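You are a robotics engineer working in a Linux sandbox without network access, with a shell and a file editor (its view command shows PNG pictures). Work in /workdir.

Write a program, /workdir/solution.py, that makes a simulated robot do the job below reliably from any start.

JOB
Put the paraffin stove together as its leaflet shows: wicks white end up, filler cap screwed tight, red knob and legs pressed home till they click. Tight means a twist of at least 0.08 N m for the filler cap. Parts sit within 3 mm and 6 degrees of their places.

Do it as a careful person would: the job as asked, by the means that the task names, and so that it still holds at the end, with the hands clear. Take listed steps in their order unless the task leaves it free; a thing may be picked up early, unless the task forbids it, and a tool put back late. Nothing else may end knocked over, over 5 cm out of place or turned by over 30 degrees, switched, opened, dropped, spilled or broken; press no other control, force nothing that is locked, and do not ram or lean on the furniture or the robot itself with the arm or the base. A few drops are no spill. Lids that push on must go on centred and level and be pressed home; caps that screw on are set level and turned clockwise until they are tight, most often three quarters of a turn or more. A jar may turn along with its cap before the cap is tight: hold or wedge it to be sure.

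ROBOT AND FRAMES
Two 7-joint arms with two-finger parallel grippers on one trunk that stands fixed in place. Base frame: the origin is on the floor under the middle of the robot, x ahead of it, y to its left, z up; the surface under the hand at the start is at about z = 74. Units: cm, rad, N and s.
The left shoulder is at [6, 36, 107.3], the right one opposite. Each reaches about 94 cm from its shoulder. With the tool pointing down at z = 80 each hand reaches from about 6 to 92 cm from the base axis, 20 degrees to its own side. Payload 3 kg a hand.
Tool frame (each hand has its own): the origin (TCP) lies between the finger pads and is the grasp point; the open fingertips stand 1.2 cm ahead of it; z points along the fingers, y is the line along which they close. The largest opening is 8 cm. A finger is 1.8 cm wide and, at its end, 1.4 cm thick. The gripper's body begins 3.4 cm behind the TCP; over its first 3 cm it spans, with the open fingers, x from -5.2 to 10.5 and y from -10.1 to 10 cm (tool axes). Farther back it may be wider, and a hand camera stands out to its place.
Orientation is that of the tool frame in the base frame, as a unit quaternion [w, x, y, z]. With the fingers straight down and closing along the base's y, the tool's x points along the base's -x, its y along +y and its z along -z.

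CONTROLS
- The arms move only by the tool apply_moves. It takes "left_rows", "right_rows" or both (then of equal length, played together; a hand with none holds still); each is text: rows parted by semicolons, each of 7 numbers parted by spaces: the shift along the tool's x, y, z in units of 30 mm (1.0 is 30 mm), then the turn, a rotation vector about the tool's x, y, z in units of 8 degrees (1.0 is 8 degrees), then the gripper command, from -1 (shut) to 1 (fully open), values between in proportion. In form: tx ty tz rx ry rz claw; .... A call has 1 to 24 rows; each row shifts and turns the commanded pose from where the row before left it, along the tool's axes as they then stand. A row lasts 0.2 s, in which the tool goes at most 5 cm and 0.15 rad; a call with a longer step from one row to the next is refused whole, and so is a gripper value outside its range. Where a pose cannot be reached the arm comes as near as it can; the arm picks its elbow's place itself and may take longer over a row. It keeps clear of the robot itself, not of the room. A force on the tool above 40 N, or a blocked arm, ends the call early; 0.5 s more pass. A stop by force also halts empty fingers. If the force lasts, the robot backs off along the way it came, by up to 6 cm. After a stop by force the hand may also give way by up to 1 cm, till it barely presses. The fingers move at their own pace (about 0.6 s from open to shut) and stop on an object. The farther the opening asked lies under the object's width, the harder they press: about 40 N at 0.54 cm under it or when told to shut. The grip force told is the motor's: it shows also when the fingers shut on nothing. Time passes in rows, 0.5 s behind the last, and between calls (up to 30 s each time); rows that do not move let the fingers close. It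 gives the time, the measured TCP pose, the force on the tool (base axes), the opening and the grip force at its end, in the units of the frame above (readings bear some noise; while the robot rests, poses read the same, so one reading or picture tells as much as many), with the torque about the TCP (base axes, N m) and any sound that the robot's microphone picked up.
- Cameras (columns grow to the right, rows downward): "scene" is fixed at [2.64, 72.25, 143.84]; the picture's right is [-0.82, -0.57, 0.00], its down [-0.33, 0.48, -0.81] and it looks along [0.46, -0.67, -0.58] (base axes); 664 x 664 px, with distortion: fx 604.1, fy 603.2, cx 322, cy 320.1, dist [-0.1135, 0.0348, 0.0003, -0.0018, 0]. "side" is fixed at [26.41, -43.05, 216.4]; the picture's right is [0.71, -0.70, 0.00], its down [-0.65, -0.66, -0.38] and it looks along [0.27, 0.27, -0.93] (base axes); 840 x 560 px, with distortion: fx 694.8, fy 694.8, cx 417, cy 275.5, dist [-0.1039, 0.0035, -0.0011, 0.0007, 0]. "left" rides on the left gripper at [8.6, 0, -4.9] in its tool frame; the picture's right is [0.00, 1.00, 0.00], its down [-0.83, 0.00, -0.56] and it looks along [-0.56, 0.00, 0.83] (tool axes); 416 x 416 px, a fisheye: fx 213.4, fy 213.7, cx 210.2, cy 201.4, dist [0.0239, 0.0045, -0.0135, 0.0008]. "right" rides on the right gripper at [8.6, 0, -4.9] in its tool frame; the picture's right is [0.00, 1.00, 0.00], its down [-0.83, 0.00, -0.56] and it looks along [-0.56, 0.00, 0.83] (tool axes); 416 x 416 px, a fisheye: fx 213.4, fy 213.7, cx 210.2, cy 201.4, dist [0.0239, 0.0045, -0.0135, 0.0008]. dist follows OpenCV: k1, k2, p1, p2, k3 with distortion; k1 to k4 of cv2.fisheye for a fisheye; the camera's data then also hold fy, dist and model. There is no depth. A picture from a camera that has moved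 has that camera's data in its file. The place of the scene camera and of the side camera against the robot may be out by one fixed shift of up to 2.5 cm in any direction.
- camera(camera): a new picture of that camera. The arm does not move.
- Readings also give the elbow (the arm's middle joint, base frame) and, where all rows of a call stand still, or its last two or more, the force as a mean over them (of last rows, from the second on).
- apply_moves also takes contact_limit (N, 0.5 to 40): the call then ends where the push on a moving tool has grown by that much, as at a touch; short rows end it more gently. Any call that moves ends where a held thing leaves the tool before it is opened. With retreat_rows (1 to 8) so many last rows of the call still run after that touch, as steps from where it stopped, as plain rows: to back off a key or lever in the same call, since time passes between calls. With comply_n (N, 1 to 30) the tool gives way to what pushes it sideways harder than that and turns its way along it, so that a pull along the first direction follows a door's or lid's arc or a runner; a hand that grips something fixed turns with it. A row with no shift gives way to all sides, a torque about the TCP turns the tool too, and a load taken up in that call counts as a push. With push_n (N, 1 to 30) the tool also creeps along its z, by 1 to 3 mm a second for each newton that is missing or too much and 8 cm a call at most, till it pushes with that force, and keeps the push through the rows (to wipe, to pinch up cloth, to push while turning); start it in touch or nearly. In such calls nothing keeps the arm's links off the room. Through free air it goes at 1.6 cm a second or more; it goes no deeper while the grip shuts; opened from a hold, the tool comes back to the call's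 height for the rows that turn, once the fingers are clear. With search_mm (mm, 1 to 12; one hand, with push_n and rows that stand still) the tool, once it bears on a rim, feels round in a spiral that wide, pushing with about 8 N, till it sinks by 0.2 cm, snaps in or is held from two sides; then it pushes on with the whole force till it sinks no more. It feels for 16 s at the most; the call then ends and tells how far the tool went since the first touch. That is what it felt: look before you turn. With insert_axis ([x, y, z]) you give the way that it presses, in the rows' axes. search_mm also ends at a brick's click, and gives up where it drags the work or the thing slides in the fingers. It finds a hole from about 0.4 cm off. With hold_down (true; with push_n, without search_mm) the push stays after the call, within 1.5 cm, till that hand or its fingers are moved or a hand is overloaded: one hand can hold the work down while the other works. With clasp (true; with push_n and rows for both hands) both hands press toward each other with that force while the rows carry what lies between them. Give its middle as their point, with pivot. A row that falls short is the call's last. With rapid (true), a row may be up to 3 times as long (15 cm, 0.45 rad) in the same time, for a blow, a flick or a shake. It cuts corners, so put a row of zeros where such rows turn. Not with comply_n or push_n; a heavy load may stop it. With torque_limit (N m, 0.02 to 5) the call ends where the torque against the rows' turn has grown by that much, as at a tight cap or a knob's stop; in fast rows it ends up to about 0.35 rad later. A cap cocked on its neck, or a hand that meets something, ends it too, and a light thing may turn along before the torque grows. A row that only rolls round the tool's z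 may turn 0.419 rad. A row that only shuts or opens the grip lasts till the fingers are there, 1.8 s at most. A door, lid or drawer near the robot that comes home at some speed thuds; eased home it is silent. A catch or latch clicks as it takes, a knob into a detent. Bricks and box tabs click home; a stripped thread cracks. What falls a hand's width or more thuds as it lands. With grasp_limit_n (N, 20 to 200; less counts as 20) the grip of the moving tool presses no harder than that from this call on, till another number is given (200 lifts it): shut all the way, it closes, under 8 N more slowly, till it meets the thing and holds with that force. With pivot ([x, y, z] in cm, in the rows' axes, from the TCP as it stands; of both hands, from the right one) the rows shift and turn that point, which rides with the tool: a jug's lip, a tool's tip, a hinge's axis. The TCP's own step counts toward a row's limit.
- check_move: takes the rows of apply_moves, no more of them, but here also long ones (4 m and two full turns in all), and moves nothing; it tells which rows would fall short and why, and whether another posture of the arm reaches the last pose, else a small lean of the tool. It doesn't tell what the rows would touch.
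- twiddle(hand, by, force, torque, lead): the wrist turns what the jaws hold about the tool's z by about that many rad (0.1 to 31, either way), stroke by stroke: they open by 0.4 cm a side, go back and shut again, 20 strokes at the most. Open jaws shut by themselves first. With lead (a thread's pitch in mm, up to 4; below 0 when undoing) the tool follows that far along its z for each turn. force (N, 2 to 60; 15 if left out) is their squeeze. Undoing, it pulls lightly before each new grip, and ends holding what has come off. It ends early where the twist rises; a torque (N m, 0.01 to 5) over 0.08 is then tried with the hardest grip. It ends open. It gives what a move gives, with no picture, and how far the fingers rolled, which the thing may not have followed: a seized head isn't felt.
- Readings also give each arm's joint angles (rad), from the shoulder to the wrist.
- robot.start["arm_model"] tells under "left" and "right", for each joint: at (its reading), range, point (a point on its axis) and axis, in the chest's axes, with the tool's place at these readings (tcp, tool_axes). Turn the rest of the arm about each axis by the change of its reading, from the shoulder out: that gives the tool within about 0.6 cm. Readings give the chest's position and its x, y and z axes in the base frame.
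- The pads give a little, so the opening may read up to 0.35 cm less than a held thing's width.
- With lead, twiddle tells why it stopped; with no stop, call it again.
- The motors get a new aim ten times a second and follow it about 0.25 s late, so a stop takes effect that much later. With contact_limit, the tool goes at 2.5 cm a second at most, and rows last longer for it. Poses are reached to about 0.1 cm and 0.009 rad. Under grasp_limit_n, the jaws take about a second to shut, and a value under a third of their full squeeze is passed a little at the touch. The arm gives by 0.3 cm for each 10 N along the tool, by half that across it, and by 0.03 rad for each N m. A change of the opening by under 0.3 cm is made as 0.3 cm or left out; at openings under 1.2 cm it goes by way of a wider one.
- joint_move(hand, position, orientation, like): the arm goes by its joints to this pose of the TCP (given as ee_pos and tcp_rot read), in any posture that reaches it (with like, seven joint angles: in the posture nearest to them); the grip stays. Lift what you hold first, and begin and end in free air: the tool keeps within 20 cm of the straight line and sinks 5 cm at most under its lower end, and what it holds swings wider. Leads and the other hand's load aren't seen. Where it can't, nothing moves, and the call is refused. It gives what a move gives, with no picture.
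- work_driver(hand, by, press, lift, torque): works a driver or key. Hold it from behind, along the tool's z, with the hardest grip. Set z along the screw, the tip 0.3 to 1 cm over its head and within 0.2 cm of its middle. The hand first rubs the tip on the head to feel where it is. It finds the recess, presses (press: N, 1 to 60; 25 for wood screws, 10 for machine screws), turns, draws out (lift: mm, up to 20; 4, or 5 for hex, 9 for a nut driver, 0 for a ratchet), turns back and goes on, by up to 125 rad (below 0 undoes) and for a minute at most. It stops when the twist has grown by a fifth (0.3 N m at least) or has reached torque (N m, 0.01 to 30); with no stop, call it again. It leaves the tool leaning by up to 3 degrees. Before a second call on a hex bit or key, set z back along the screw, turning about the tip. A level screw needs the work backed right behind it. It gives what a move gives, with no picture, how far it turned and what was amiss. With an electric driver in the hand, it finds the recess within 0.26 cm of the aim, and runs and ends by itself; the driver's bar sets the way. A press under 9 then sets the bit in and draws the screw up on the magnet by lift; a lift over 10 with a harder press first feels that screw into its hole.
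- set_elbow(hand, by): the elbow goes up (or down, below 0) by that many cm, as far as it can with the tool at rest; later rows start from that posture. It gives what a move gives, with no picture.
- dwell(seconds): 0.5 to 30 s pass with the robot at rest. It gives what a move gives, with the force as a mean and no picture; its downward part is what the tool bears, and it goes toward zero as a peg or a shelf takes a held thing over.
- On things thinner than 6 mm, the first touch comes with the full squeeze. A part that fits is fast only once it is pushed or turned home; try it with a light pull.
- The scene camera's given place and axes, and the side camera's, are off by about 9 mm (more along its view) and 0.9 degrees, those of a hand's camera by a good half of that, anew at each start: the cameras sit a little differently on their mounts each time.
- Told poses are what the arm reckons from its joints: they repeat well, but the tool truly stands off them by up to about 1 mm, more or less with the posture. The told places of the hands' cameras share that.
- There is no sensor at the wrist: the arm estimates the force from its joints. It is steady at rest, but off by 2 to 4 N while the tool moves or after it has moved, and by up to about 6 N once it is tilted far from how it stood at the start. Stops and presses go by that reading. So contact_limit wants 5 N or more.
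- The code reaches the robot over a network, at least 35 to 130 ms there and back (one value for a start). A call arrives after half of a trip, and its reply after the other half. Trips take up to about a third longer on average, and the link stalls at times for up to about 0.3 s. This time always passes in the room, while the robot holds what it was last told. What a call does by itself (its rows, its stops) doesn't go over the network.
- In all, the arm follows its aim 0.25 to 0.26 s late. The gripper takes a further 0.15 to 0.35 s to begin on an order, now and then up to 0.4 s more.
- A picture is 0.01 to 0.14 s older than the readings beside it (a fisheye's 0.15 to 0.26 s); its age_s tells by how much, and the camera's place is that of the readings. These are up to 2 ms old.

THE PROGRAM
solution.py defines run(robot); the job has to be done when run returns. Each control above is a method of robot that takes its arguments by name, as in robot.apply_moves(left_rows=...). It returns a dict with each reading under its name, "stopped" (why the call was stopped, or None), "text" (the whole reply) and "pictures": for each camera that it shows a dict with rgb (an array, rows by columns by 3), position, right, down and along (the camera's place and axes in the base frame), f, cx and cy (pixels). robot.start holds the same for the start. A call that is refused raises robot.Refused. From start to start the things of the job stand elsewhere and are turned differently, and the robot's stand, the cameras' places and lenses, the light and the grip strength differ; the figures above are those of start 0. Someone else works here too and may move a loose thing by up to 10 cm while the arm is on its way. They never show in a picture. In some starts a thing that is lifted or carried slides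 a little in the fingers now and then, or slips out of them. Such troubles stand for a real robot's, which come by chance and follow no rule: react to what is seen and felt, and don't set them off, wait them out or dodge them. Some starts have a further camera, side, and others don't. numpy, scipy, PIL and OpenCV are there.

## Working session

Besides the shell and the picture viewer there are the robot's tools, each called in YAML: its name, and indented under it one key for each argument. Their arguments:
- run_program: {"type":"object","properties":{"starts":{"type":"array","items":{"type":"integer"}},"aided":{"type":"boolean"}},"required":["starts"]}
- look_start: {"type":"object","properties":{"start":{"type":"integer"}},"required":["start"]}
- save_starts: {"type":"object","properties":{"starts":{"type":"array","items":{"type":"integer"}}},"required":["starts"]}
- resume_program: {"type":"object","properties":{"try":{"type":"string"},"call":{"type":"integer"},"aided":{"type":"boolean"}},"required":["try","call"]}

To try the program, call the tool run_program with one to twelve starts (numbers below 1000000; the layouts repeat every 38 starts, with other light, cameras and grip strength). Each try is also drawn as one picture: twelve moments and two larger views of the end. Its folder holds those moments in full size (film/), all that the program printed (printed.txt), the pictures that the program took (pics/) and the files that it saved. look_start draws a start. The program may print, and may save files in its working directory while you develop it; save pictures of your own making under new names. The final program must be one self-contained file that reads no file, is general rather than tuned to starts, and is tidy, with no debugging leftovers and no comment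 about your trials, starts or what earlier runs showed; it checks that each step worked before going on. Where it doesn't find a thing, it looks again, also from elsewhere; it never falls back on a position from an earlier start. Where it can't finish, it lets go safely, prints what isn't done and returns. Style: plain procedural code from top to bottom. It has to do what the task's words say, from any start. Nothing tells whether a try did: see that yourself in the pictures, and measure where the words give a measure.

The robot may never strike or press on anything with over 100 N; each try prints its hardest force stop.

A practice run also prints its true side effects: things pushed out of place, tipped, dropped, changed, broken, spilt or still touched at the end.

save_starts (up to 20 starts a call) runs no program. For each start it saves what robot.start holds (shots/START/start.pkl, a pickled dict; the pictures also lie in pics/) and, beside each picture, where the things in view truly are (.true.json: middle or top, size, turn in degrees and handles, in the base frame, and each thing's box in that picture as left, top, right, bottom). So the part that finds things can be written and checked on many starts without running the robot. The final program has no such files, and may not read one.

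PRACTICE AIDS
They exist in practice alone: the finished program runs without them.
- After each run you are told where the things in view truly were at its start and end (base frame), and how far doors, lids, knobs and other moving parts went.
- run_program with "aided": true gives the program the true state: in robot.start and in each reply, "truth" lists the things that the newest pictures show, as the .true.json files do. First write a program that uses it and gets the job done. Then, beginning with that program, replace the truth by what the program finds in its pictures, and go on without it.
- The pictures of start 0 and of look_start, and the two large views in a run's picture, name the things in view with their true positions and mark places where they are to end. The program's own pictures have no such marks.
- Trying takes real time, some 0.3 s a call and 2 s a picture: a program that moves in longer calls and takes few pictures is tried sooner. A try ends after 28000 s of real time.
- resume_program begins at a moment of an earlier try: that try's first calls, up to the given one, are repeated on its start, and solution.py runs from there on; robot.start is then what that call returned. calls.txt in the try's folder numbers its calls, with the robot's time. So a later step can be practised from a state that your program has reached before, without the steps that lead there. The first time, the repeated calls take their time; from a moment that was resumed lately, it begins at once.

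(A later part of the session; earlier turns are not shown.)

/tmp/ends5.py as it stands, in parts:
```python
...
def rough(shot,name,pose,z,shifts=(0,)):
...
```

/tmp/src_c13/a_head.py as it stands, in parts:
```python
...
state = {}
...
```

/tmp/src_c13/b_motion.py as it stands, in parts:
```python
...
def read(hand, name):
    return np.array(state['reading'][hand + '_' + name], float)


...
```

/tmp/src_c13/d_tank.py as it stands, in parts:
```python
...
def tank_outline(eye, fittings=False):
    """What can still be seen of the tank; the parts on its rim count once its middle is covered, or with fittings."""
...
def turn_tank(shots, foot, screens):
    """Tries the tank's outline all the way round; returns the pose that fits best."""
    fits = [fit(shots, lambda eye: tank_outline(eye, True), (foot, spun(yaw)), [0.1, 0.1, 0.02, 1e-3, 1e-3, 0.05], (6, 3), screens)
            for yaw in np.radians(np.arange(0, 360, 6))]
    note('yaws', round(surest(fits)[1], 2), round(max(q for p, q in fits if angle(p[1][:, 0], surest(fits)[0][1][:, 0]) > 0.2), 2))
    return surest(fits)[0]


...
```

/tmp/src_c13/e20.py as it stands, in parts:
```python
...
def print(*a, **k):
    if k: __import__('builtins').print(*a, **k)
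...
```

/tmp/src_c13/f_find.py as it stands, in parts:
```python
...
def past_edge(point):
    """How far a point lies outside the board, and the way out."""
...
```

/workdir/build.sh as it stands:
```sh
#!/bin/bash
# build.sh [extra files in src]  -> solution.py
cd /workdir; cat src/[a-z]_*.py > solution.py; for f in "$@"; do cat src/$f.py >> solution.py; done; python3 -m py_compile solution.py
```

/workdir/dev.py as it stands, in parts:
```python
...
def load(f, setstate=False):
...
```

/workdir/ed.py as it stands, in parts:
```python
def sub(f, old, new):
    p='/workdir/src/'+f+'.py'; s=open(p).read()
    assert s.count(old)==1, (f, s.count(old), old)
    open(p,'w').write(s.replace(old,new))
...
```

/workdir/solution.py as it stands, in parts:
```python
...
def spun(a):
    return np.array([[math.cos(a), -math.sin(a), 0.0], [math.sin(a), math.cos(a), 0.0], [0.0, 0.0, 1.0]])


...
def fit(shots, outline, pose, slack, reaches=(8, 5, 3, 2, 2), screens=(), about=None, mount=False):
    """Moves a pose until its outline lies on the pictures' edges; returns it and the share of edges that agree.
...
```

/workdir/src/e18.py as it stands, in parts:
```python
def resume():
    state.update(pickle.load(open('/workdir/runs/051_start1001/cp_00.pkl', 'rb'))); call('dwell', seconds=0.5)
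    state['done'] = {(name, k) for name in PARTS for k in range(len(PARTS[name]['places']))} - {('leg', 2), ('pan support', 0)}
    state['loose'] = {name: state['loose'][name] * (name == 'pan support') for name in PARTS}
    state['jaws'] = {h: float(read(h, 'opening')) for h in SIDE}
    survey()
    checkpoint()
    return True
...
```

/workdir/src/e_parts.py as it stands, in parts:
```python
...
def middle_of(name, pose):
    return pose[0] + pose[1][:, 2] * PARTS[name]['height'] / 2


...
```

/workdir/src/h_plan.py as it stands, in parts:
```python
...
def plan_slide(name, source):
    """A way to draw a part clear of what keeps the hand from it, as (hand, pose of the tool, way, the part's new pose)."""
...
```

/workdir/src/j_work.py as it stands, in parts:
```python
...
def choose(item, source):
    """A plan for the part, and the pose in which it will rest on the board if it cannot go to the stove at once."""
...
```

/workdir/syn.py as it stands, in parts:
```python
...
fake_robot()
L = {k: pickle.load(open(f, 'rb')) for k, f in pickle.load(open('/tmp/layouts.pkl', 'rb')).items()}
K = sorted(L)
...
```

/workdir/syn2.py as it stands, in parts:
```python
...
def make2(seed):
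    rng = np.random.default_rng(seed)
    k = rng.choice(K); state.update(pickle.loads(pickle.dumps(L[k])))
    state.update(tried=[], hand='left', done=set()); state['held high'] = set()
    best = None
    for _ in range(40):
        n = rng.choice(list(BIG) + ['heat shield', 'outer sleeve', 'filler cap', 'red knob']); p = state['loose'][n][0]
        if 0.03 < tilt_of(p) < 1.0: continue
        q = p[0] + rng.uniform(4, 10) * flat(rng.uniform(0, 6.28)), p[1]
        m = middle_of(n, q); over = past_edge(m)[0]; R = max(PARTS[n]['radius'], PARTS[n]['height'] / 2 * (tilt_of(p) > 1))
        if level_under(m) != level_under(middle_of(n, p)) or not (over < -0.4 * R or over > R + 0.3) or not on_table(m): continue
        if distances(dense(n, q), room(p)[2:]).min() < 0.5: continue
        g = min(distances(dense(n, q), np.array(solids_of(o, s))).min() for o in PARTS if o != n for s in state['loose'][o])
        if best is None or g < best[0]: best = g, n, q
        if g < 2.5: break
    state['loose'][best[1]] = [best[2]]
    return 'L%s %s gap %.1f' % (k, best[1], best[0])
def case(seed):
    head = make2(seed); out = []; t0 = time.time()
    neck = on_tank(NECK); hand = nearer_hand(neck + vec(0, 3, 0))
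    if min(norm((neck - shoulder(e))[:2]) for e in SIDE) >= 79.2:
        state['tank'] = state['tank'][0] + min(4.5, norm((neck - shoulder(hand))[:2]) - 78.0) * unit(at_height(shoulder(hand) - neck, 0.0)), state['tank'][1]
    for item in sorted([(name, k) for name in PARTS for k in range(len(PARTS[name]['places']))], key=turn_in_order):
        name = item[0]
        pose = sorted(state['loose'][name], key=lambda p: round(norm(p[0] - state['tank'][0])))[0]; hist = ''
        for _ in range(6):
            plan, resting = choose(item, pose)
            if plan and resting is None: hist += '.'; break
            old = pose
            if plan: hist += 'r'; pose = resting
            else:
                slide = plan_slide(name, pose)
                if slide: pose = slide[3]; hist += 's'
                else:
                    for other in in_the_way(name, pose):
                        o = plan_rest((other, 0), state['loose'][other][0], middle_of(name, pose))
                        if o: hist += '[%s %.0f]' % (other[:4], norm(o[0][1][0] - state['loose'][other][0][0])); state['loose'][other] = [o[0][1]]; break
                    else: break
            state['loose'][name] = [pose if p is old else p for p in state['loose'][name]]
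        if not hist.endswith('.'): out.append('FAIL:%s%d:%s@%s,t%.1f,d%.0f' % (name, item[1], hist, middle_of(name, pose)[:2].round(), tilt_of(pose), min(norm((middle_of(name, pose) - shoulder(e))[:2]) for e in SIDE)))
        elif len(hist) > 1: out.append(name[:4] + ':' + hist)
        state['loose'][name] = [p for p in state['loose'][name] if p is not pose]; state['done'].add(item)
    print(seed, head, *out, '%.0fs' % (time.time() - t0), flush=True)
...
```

```bash
cd /workdir; cat > /tmp/t.py <<'EOF'
src=open('/workdir/syn2.py').read(); exec(src[:src.index('def case')])
print(pickle.load(open('/tmp/layouts.pkl','rb'))[15])
fs=[f for f in glob.glob('/workdir/runs/*/cp_00.pkl') if int(f.split('start')[1].split('/')[0].split('_')[0])%38==15]
for f in sorted(fs):
    state.update(pickle.load(open(f,'rb'))); state.update(tried=[], hand='left', done=set()); state['held high'] = set()
    if not state['loose']['filler cap']: continue
    pose=state['loose']['filler cap'][0]
    c=choose(('filler cap',0),pose)
    print(f, middle_of('filler cap',pose), pose[1][:,2], past_edge(middle_of('filler cap',pose))[0], c[0] and c[0][0], c[0] or plan_slide('filler cap',pose))
    print(''.join(l for l in open(f.replace('cp_00.pkl','log.txt')) if 'filler' in l or 'slid' in l or 'rest' in l)[:1200])
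EOF
python3 /tmp/t.py | cut -c1-220; ls -d runs/*start{15,53,1003,2029,2067} 2>/dev/null
```

```text
/workdir/runs/048_start15/cp_00.pkl
/workdir/runs/031_start15/cp_00.pkl [52.16  38.995 75.48 ] [-0.475 -0.04   0.879] 1.3596042564126805 5.00296744459614 (np.float64(5.00296744459614), 'left', (array([0.  , 0.  , 1.75]), array([[-0.955,  0.   , -0.296],
       [ 0.   ,  1.   ,  0.   ],
       [ 0.296,  0.   , -0.955]])), (array([51.756, 38.961, 76.227]), array([[-0.954,  0.221,  0.202],
       [ 0.247,  0.962,  0.118],
       [-0.168,  0.163, -0.972]])), (array([58.963, -6.431, 77.174]), array([[ 0.172,  0.985,  0.026],
       [ 0.974, -0.174,  0.147],
       [ 0.149,  0.   , -0.989]])))
  86 p20 stock filler cap [52.59, 39.03, 74.69] t0.50 q0.64 s0.84;
 112 p23 stock filler cap [52.66, 39.17, 74.72] t0.52 q0.64 s0.99;
 112 p23 PLAN ('rest', array([58.96, -6.43, 75.2 ])) left cost 7.01 src [52.66 39.17 74.72] tilt 0.52 grip [0.12 0.   1.97] lean 0.50 yaws -0.13 -1.57 stretch 38.7 62.4
 126 p24 pick filler cap [52.55 39.27 74.72] shift [-0.11  0.11 -0.  ] 0.68
 181 p27 stock filler cap [58.9, -7.11, 75.19] t0.00 q0.58 s1.00;
 181 p27 PLAN ('filler cap', 0) right cost 4.19 src [58.9  -7.11 75.19] tilt 0.00 grip [-0.07  0.    1.94] lean 0.15 yaws 1.56 1.27 stretch 51.0 54.5
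 199 p28 pick filler cap [58.89 -7.12 75.19] shift [-0.01 -0.01 -0.  ] 0.65
 242 p32 TROUBLE (('filler cap', 0),) the filler cap is out of reach 
 245 p32 TROUBLE (('filler cap', 0),) the filler cap is out of reach 
 247 p32 TROUBLE (('filler cap', 0),) the filler cap is out of reach 

/workdir/runs/032_start15/cp_00.pkl [52.207 39.124 75.47 ] [-0.207  0.978  0.   ] 1.3404619360739716 None None
  86 p20 stock filler cap [52.39, 38.24, 75.47] t1.57 q0.66 s0.86;
 112 p23 stock filler cap [52.63, 39.13, 74.69] t0.50 q0.67 s0.99;
 112 p23 PLAN ('rest', array([58.97, -6.43, 75.2 ])) left cost 6.67 src [52.63 39.13 74.69] tilt 0.50 grip [0.12 0.   1.97] lean 0.50 yaws -0.18 -1.57 stretch 38.7 62.4
 126 p24 pick filler cap [52.58 39.23 74.69] shift [-0.05  0.1  -0.  ] 0.56
 180 p27 stock filler cap [59.02, -6.95, 75.2] t0.00 q0.55 s0.98;
 192 p27 PLAN ('filler cap', 0) right cost 4.18 src [59.02 -6.95 75.2 ] tilt 0.00 grip [-0.07  0.    1.94] lean 0.15 yaws 1.54 1.27 stretch 51.2 54.5
 201 p28 pick filler cap [59.03 -6.98 75.19] shift [ 0.01 -0.03 -0.  ] 0.56

/workdir/runs/048_start15/cp_00.pkl [52.203 39.139 75.467] [-0.232  0.973  0.   ] 1.331495371867348 None None
  93 p20 stock filler cap [52.41, 38.26, 75.47] t1.57 q0.65 s0.85;
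 121 p23 stock filler cap [52.65, 39.17, 74.7] t0.51 q0.69 s0.99;
 121 p23 PLAN ('rest', array([58.94, -6.41, 75.2 ])) left cost 5.11 src [52.65 39.17 74.7 ] tilt 0.51 grip [0.   0.   1.75] lean 0.30 yaws -0.01 -1.75 stretch 35.7 61.3
 142 p24 pick filler cap [52.45 39.25 74.7 ] shift [-0.2   0.08 -0.  ] 0.53
 199 p27 stock filler cap [59.05, -6.7, 75.19] t0.00 q0.53 s0.97;
 214 p27 PLAN ('filler cap', 0) left cost 3.15 src [59.05 -6.7  75.19] tilt 0.00 grip [0.04 0.   1.7 ] lean 0.15 yaws -1.72 -1.88 stretch 61.6 59.6
 225 p28 pick filler cap [58.99 -6.63 75.19] shift [-0.06  0.06 -0.  ] 0.71
 241 p28 NOTE DROP ('filler cap', 0) from [63. -3. 90.] r 11 to [([68.9, -10.6, 76.1], 0, 'r 17')]
 241 p28 TROUBLE (('filler cap', 0),) dropped on purpose 
 317 p43 stock filler cap [68.86, -10.64, 75.19] t0.00 q0.64 s0.76; [59.57, -6.46, 75.19] t0.00 q0.07 s0.53;
 376 p52 NOTE on stove filler cap 27 [62.22 -1.   81.53] 32 0.36 -0.71 -0.07
 409 p55 stock filler cap [69.08, -10.7, 75.0] t0.11 q0.76 s1.00;
 409 p55 PLAN ('rest', array([58.94, -6.41, 75.2 ])) right cost 14.71 src [ 69.08 -10.7   75.  ] tilt 0.11 grip [0.69 0.   
/workdir/runs/059_start2029/cp_00.pkl [52.164 38.936 75.473] [-0.471  0.029  0.882] 1.3941595486901939 4.811103074719014 (np.float64(4.811103074719014), 'left', (array([0.  , 0.  , 1.75]), array([[-0.955,  0.   , -0.296]
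       [ 0.   ,  1.   ,  0.   ],
       [ 0.296,  0.   , -0.955]])), (array([51.764, 38.961, 76.223]), array([[-0.909,  0.359,  0.212],
       [ 0.384,  0.919,  0.088],
       [-0.163,  0.161, -0.973]])), (array([59.011, -6.376, 77.174]), array([[ 0.172,  0.985,  0.026],
       [ 0.974, -0.174,  0.147],
       [ 0.149,  0.   , -0.989]])))
  95 p20 stock filler cap [52.59, 38.91, 74.68] t0.49 q0.61 s0.81;
 121 p23 stock filler cap [52.16, 39.06, 74.0] t0.00 q0.59 s1.00;
 121 p23 PLAN ('filler cap', 0) left cost 3.17 src [52.16 39.06 74.  ] tilt 0.00 grip [-0.45  0.    1.45] lean 0.00 yaws 0.03 -2.05 stretch 38.7 58.5
 134 p24 pick filler cap [51.5  38.94 74.  ] shift [-0.66 -0.12 -0.  ] 0.24
 134 p24 TROUBLE (('filler cap', 0),) the filler cap is not where it was 
 210 p39 stock filler cap [51.67, 36.19, 74.0] t0.00 q0.48 s0.97;
 291 p51 stock filler cap [51.79, 36.24, 74.0] t0.00 q0.47 s1.00;
 291 p51 PLAN ('filler cap', 0) left cost 1.86 src [51.79 36.24 74.  ] tilt 0.00 grip [0.   0.   1.45] lean 0.00 yaws 0.13 -1.88 stretch 38.6 58.6
 304 p52 pick filler cap [51.65 36.17 74.  ] shift [-0.14 -0.07 -0.  ] 0.64

runs/031_start15
runs/032_start15
runs/048_start15
runs/049_start1003
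runs/058_start2029
runs/059_start2029
```

```bash
cd /workdir; echo "064_start2090 10" > resume.txt; ./build.sh dbg; sed -n '398,404p' runs/063_start2090/calls.txt
```

```text
398 879.6 s apply_moves
399 879.7 s camera
400 883.1 s apply_moves
401 883.1 s camera
402 886.6 s apply_moves
403 889.1 s joint_move
404 892.1 s joint_move
```

resume_program:
  try: "063_start2090"
  call: 401

```text
start 2090: the program ran to its end; ended at 1692 s after 397 calls; force stops 0; side effects: none; picture: runs/065_start2090/film.png
truly, at the start (base frame, cm): stove tank middle [68.9, 7.3, 79.1], turned -3.0 degrees; wick middle [46.1, -14.4, 77.5], turned -93.0 degrees; wick middle [45.9, -18.4, 77.5], turned -93.0 degrees; wick middle [45.7, -22.4, 77.5], turned -93.0 degrees; wick middle [45.5, -26.4, 77.5], turned -93.0 degrees; wick middle [51.1, -14.6, 77.5], turned -93.0 degrees; wick middle [50.9, -18.6, 77.5], turned -93.0 degrees; wick middle [50.7, -22.6, 77.5], turned -93.0 degrees; heat shield middle [60.5, -33.1, 80.0], turned -178.0 degrees; wick middle [50.5, -26.6, 77.5], turned -93.0 degrees; inner flame sleeve middle [79.2, -31.7, 76.8], turned -96.0 degrees; outer flame sleeve middle [68.5, -16.5, 79.3], turned -93.0 degrees; pan support middle [69.6, 34.3, 76.6], turned -21.0 degrees; stove leg middle [48.9, 36.5, 81.5], turned -93.0 degrees; stove leg middle [48.7, 31.0, 81.5], turned -93.0 degrees; filler cap middle [43.4, 36.3, 75.6], turned 132.0 degrees
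truly, at the end (base frame, cm): stove tank middle [69.0, 7.3, 79.1], turned -3.0 degrees; wick middle [67.7, 11.0, 83.9], turned -35.0 degrees; wick middle [65.4, 9.0, 83.9], turned -82.0 degrees; wick middle [65.4, 6.0, 83.9], turned -71.0 degrees; wick middle [67.4, 3.8, 83.9], turned -72.0 degrees; wick middle [70.6, 10.8, 83.9], turned -60.0 degrees; wick middle [72.7, 8.6, 83.9], turned -71.0 degrees; wick middle [72.5, 5.7, 83.9], turned -89.0 degrees; heat shield middle [69.0, 7.3, 86.3], turned -162.0 degrees; wick middle [70.3, 3.7, 83.9], turned -154.0 degrees; inner flame sleeve middle [69.1, 7.3, 85.9], turned 18.0 degrees; outer flame sleeve middle [69.0, 7.4, 85.7], turned -83.0 degrees; pan support middle [69.0, 7.3, 92.9], turned -3.0 degrees; stove leg middle [61.2, 12.3, 86.7], turned -81.0 degrees; stove leg middle [77.2, 11.6, 86.7], turned -179.0 degrees; filler cap middle [76.5, 0.4, 81.4], turned -101.0 degrees
Trying again: the heat shield is not where it was
The stove is put together.
```

```bash
cd /workdir; grep -E "PLAN|NOTE|TROUBLE|down|grip|pick" runs/065_start2090/log.txt | head -40 | cut -c1-220
```

```text
 923 p5 NOTE neighbour heat shield [ 60.44 -33.11  75.21]
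 935 p8 TROUBLE (('inner sleeve', 0),) the heat shield is not where it was 
 960 p13 NOTE stray [ 0.23 -0.25 -0.12] 0.03 [0.31, 0.24, 0.23, 0.27, 0.25]
1064 p32 NOTE on stove inner sleeve 19405 [50.01 24.63 89.27] 55 0.23 3.15 5.96
1064 p32 NOTE on stove inner sleeve 19405 [52.57 -9.5  90.79] 27 0.2 7.56 11.53
1064 p32 NOTE on stove inner sleeve 19405 [ 86.04 -10.67  89.48] 46 0.3 1.95 6.85
1131 p40 PLAN ('aside', 'heat shield', array([47.53, -0.68, 75.2 ])) right cost 0.59 src [ 65.36 -32.05  75.2 ] tilt 0.00 grip [0.   7.28 8.5 ] lean 0.00 yaws 1.11 1.57 stretch 44.6 40.5
1139 p41 pick heat shield [ 65.56 -32.16  75.2 ] shift [ 0.2  -0.11 -0.  ] 0.48
1139 p41 NOTE neighbour inner sleeve [ 83.1  -32.12  76.82]
1170 p44 grip 0.29
1186 p44 down [0.04 0.03 0.08]
1222 p49 PLAN ('rest', array([52.98, 14.41, 78.02])) right cost 3.01 src [ 75.   -31.27  76.7 ] tilt 1.55 grip [-0.8  0.   4.3] lean 1.57 yaws -0.11 2.09 stretch 64.7 62.0
1232 p50 pick inner sleeve [ 75.16 -31.26  76.71] shift [0.16 0.01 0.  ] 0.42
1239 p50 grip 5.59
1257 p50 down [-0.07  0.    0.03]
1301 p55 PLAN ('inner sleeve', 0) left cost 3.06 src [53.05 14.2  78.  ] tilt 1.57 grip [0.77 0.   7.41] lean 1.30 yaws -1.05 -2.31 stretch 34.8 58.3
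1314 p56 pick inner sleeve [53.03 14.24 78.  ] shift [-0.02  0.05  0.  ] 0.52
1321 p56 grip 5.62
1370 p63 PLAN ('outer sleeve', 0) right cost 0.67 src [ 68.55 -16.48  75.19] tilt 0.00 grip [0.   5.12 7.2 ] lean 0.00 yaws 1.34 1.53 stretch 52.5 63.7
1379 p64 pick outer sleeve [ 68.52 -16.44  75.19] shift [-0.03  0.03 -0.  ] 0.68
1386 p64 grip 0.29
1424 p71 PLAN ('heat shield', 0) right cost 0.54 src [47.4  -0.57 75.19] tilt 0.00 grip [0.   7.28 8.5 ] lean 0.00 yaws 1.73 1.53 stretch 39.8 62.1
1432 p72 pick heat shield [47.43 -0.53 75.19] shift [ 0.03  0.04 -0.  ] 0.45
1439 p72 grip 0.27
1474 p76 PLAN ('leg', 0) left cost 1.26 src [48.66 31.06 75.2 ] tilt 0.00 grip [ 0.   0.  10.3] lean 0.00 yaws -1.00 -2.48 stretch 34.2 66.5
1482 p77 pick leg [48.66 31.01 75.2 ] shift [ 0.   -0.04 -0.  ] 0.86
1489 p77 grip 1.12
1527 p81 PLAN ('leg', 1) left cost 1.11 src [48.91 36.53 75.2 ] tilt 0.00 grip [ 0.   0.  10.3] lean 0.00 yaws -0.95 -0.74 stretch 34.1 51.5
1534 p82 pick leg [48.94 36.49 75.2 ] shift [ 0.03 -0.04 -0.  ] 0.88
1541 p82 grip 1.12
1576 p86 PLAN ('leg', 2) left cost 1.09 src [49.17 42.02 75.2 ] tilt 0.00 grip [ 0.   0.  10.3] lean 0.00 yaws -0.70 -1.45 stretch 34.8 64.4
1583 p87 pick leg [48.98 42.14 75.2 ] shift [-0.19  0.12 -0.  ] 0.82
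1590 p87 grip 1.12
1645 p94 PLAN ('pan support', 0) left cost 0.77 src [69.56 34.34 75.19] tilt 0.00 grip [4.3 0.  2. ] lean 0.00 yaws -0.89 -0.57 stretch 58.4 65.1
1656 p95 pick pan support [69.59 34.35 75.2 ] shift [0.04 0.01 0.  ] 0.69
1663 p95 grip 0.4
```

View /workdir/runs/065_start2090/film.png

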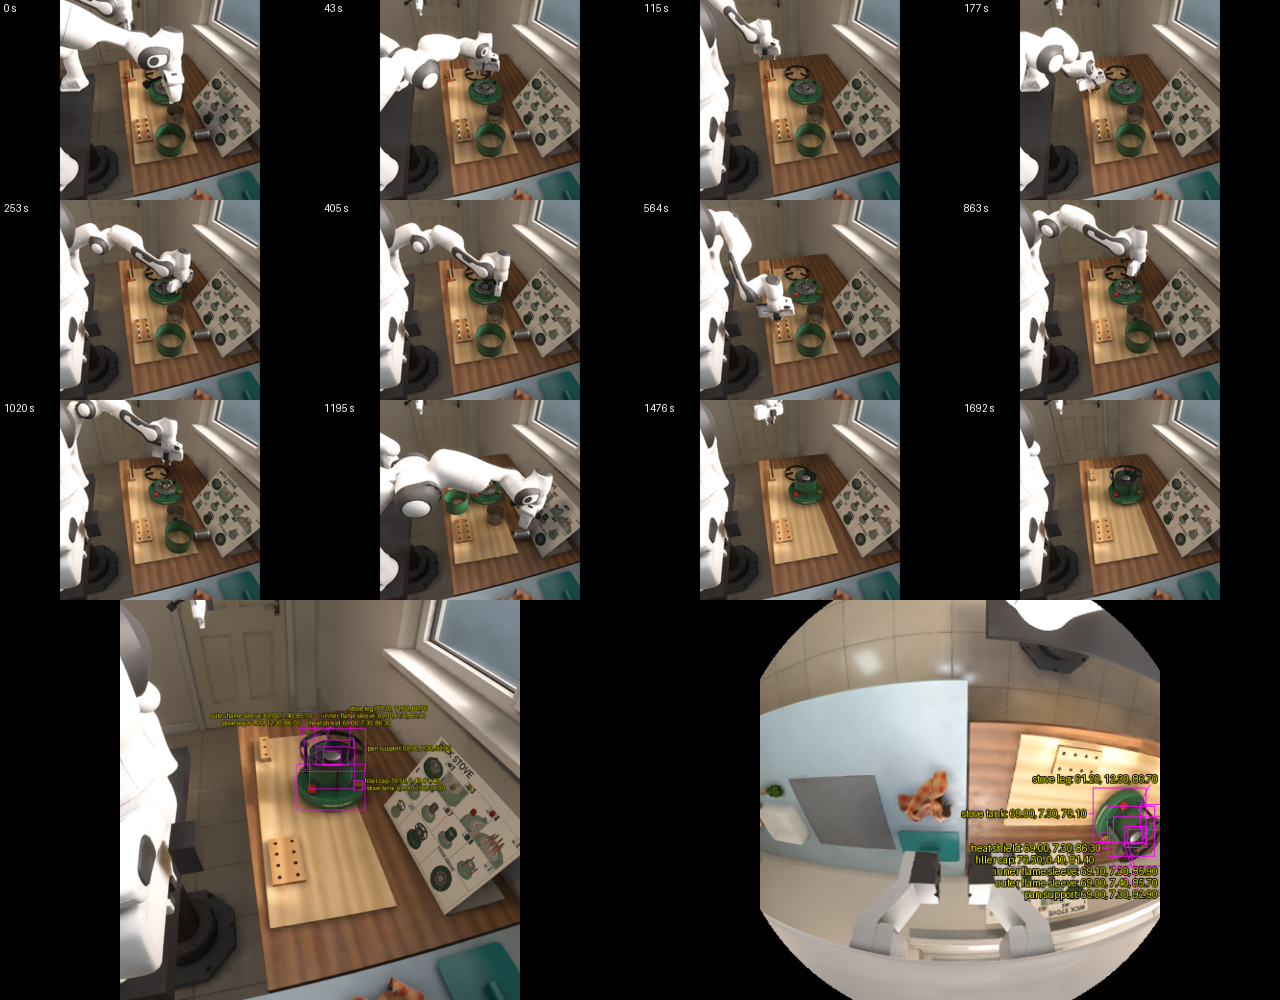

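```bash
cd /workdir; rm -f resume.txt; python3 final.py; awk 'length>128{print FILENAME":"FNR": "$0}' solution.py
```

```text
unused top ['run'] twice set()
unused local get_to_know {'attempt'}
unused local prepare {'attempt'}
2266 lines; long: [(592, 131), (1566, 133)]
solution.py:592:     fits = [fit(shots, lambda eye: tank_outline(eye, True), (foot, spun(yaw)), [0.1, 0.1, 0.02, 1e-3, 1e-3, 0.05], (6, 3), screens)
solution.py:981:         found.append([(middle - way * (length / 2 + slide), pointing(way)) for way in (axis, -axis) for slide in (0, -0.5, 0.5)])
solution.py:1419:     """Free places on the board that both hands can get at, the best first; if a point is shunned, only those farther from it."""
solution.py:1566:     pose, quality = fit(shots, tank_outline, turn_tank(shots, rough[0], screens), slack, (8, 6, 4, 3, 2, 2, 2), screens, mount=mount)
solution.py:1762:     poses = [over] + [view_pose(over[0], easy_yaw(hand, middle) + yaw, 0.0, 2.0) for yaw in (0, -0.8, 0.8, -1.6, 1.6, -2.4, 2.4)]
solution.py:2002:     """Looks at a seat from several sides. A part that is home counts as done; of one that is only near, the pose is returned."""
```

```bash
cd /workdir; grep -n "def turn_tank" -A10 src/d_tank.py; cat > /tmp/ed4.py <<'EOF'
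exec(open('/workdir/ed.py').read())
sub('d_tank', "    fits = [fit(shots, lambda eye: tank_outline(eye, True), (foot, spun(yaw)), [0.1, 0.1, 0.02, 1e-3, 1e-3, 0.05], (6, 3), screens)", "    slack = [0.1, 0.1, 0.02, 1e-3, 1e-3, 0.05]\n    fits = [fit(shots, lambda eye: tank_outline(eye, True), (foot, spun(yaw)), slack, (6, 3), screens)")
sub('i_look', "    pose, quality = fit(shots, tank_outline, turn_tank(shots, rough[0], screens), slack, (8, 6, 4, 3, 2, 2, 2), screens, mount=mount)", "    turned = turn_tank(shots, rough[0], screens)\n    pose, quality = fit(shots, tank_outline, turned, slack, (8, 6, 4, 3, 2, 2, 2), screens, mount=mount)")
sub('h_plan', "the best first; if a point is shunned, only those farther from it.", "the best first; they have to be farther from a shunned point.")
EOF
python3 /tmp/ed4.py; python3 final.py; cp solution.py /tmp/final_066.py; diff /tmp/final_063.py solution.py | head -170
```

```text
43:def turn_tank(shots, foot, screens):
44-    """Tries the tank's outline all the way round; returns the pose that fits best."""
45-    fits = [fit(shots, lambda eye: tank_outline(eye, True), (foot, spun(yaw)), [0.1, 0.1, 0.02, 1e-3, 1e-3, 0.05], (6, 3), screens)
46-            for yaw in np.radians(np.arange(0, 360, 6))]
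47-    note('yaws', round(surest(fits)[1], 2), round(max(q for p, q in fits if angle(p[1][:, 0], surest(fits)[0][1][:, 0]) > 0.2), 2))
48-    return surest(fits)[0]
49-
50-
51-def white_balance(shots, middle):
52-    """The gains that give the board round the tank its usual colour."""
53-    ring = circle(middle, 15.0, 120)[0]
unused top ['run'] twice set()
unused local get_to_know {'attempt'}
unused local prepare {'attempt'}
2268 lines; long: []
592c592,593
<     fits = [fit(shots, lambda eye: tank_outline(eye, True), (foot, spun(yaw)), [0.1, 0.1, 0.02, 1e-3, 1e-3, 0.05], (6, 3), screens)
---
>     slack = [0.1, 0.1, 0.02, 1e-3, 1e-3, 0.05]
>     fits = [fit(shots, lambda eye: tank_outline(eye, True), (foot, spun(yaw)), slack, (6, 3), screens)
769a771
> BIG = ('inner sleeve', 'outer sleeve', 'heat shield', 'pan support')
1417,1418c1419,1420
< def free_spots(name, source):
<     """Free places on the board that both hands can get at, the best first."""
---
> def free_spots(name, source, shunned=None):
>     """Free places on the board that both hands can get at, the best first; they have to be farther from a shunned point."""
1422c1424,1425
<     xs, ys = (np.arange(size + 2.0 - half, half - size - 2.0, 1.5) for half in BOARD_HALF)
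---
>     margin = size + 2.0 if shunned is None or 'wall' not in part else 0.5 * size + 1.0
>     xs, ys = (np.arange(margin - half, half - margin, 1.5) for half in BOARD_HALF)
1426a1430,1432
>     if shunned is not None:
>         gained = np.linalg.norm((points - shunned)[:, :2], axis=1) - norm((middle_of(name, source) - shunned)[:2])
>         scores, space = scores + np.minimum(gained, 12.0), space * (gained > 3.0)
1453c1459
< def plan_rest(item, source):
---
> def plan_rest(item, source, shunned=None):
1455c1461
<     name, spots, solids, known = item[0], free_spots(item[0], source), room(source), {}
---
>     name, spots, solids, known = item[0], free_spots(item[0], source, shunned), room(source), {}
1530c1536,1544
<     raise Trouble('there is no way to take the %s' % name)
---
>     return None
> 
> 
> def in_the_way(name, source):
>     """The names of the big parts close to another one; first those without which it could be taken, and the nearest."""
>     hull = placed(source, hull_of(name))
>     near = [(not can_take(name, source, room(source, pose)), distances(hull, np.array(solids_of(other, pose))).min(), other)
>             for other in BIG if other != name for pose in state['loose'][other]]
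>     return [other for _, gap, other in sorted(near) if gap < 15.0]
1553c1567,1568
<     pose, quality = fit(shots, tank_outline, turn_tank(shots, rough[0], screens), slack, (8, 6, 4, 3, 2, 2, 2), screens, mount=mount)
---
>     turned = turn_tank(shots, rough[0], screens)
>     pose, quality = fit(shots, tank_outline, turned, slack, (8, 6, 4, 3, 2, 2, 2), screens, mount=mount)
1663,1664c1678,1679
< def look_closely(name, pose):
<     """Looks at a part from three sides; returns its pose if it is there."""
---
> def round_part(name, pose):
>     """Pictures of a part from three sides."""
1668,1669c1683,1707
<     shots = [view(hand, view_pose(top, easy_yaw(hand, middle) + yaw, 1.0, 6.0 + 0.6 * PARTS[name]['radius']))
<              for yaw in (-1.7, 0.0, 1.7)]
---
>     return [view(hand, view_pose(top, easy_yaw(hand, middle) + yaw, 1.0, 6.0 + 0.6 * PARTS[name]['radius']))
>             for yaw in (-1.7, 0.0, 1.7)]
> 
> 
> def fails_to_show(shot, name, pose):
>     in_view = sample(shot['clear'], project(shot, placed(pose, hull_of(name)))).mean() > 0.23
>     return in_view and fit_part([shot], name, pose, [0.4, 0.4, 0.05, 0.01, 0.01, 0.05], (5, 3, 2))[1] < 0.26
> 
> 
> def check_neighbours(shots, name, source):
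>     """Makes sure that the big parts close to another one are where they were, as far as the pictures take them in."""
>     for other, pose in [(other, pose) for other in BIG if other != name for pose in state['loose'][other]]:
>         middle = middle_of(other, pose)
>         is_close = norm((middle - middle_of(name, source))[:2]) < 22.0 + PARTS[other]['radius']
>         if is_close and any(fails_to_show(shot, other, pose) for shot in shots):
>             seen = take_stock(round_part(other, pose), other, middle, (12.0, 12.0))
>             if not seen or norm(middle_of(other, seen[0]) - middle) > 1.5:
>                 state['loose'][other] = seen or [pose]
>                 raise Trouble('the %s is not where it was' % other)
>             use(shots[0]['hand'])
> 
> 
> def look_closely(name, pose):
>     """Looks at a part from three sides; returns its pose if it is there."""
>     middle, shots = middle_of(name, pose), round_part(name, pose)
1677c1715
<         p, R = closed_end_up(hand, name, pose)
---
>         p, R = closed_end_up(nearer_hand(middle), name, pose)
1682a1721
>     check_neighbours(shots, name, pose)
1735a1775
>     check_neighbours([shot], name, source)
1827c1867,1879
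< def draw_clear(name, source):
---
> def make_room(name, source):
>     """Sets a big part that keeps the hand from another one down farther from it."""
>     for other in in_the_way(name, source):
>         pose = locate(other, 0)
>         for plan, resting in plan_rest((other, 0), pose, middle_of(name, source)):
>             _, hand, _, grip_pose, put = plan
>             take(hand, other, pose, grip_pose)
>             move(hand, raised(tool(hand), 3.0), step=0.6)
>             return put_down(hand, put, resting)
>     raise Trouble('there is no way to take the %s' % name)
> 
> 
> def draw_clear(name, source, hand, pose, way, target):
1829d1880
<     hand, pose, way, target = plan_slide(name, source)
2090c2141,2142
<         return draw_clear(name, source)
---
>         slide = plan_slide(name, source)
>         return draw_clear(name, source, *slide) if slide else make_room(name, source)
```

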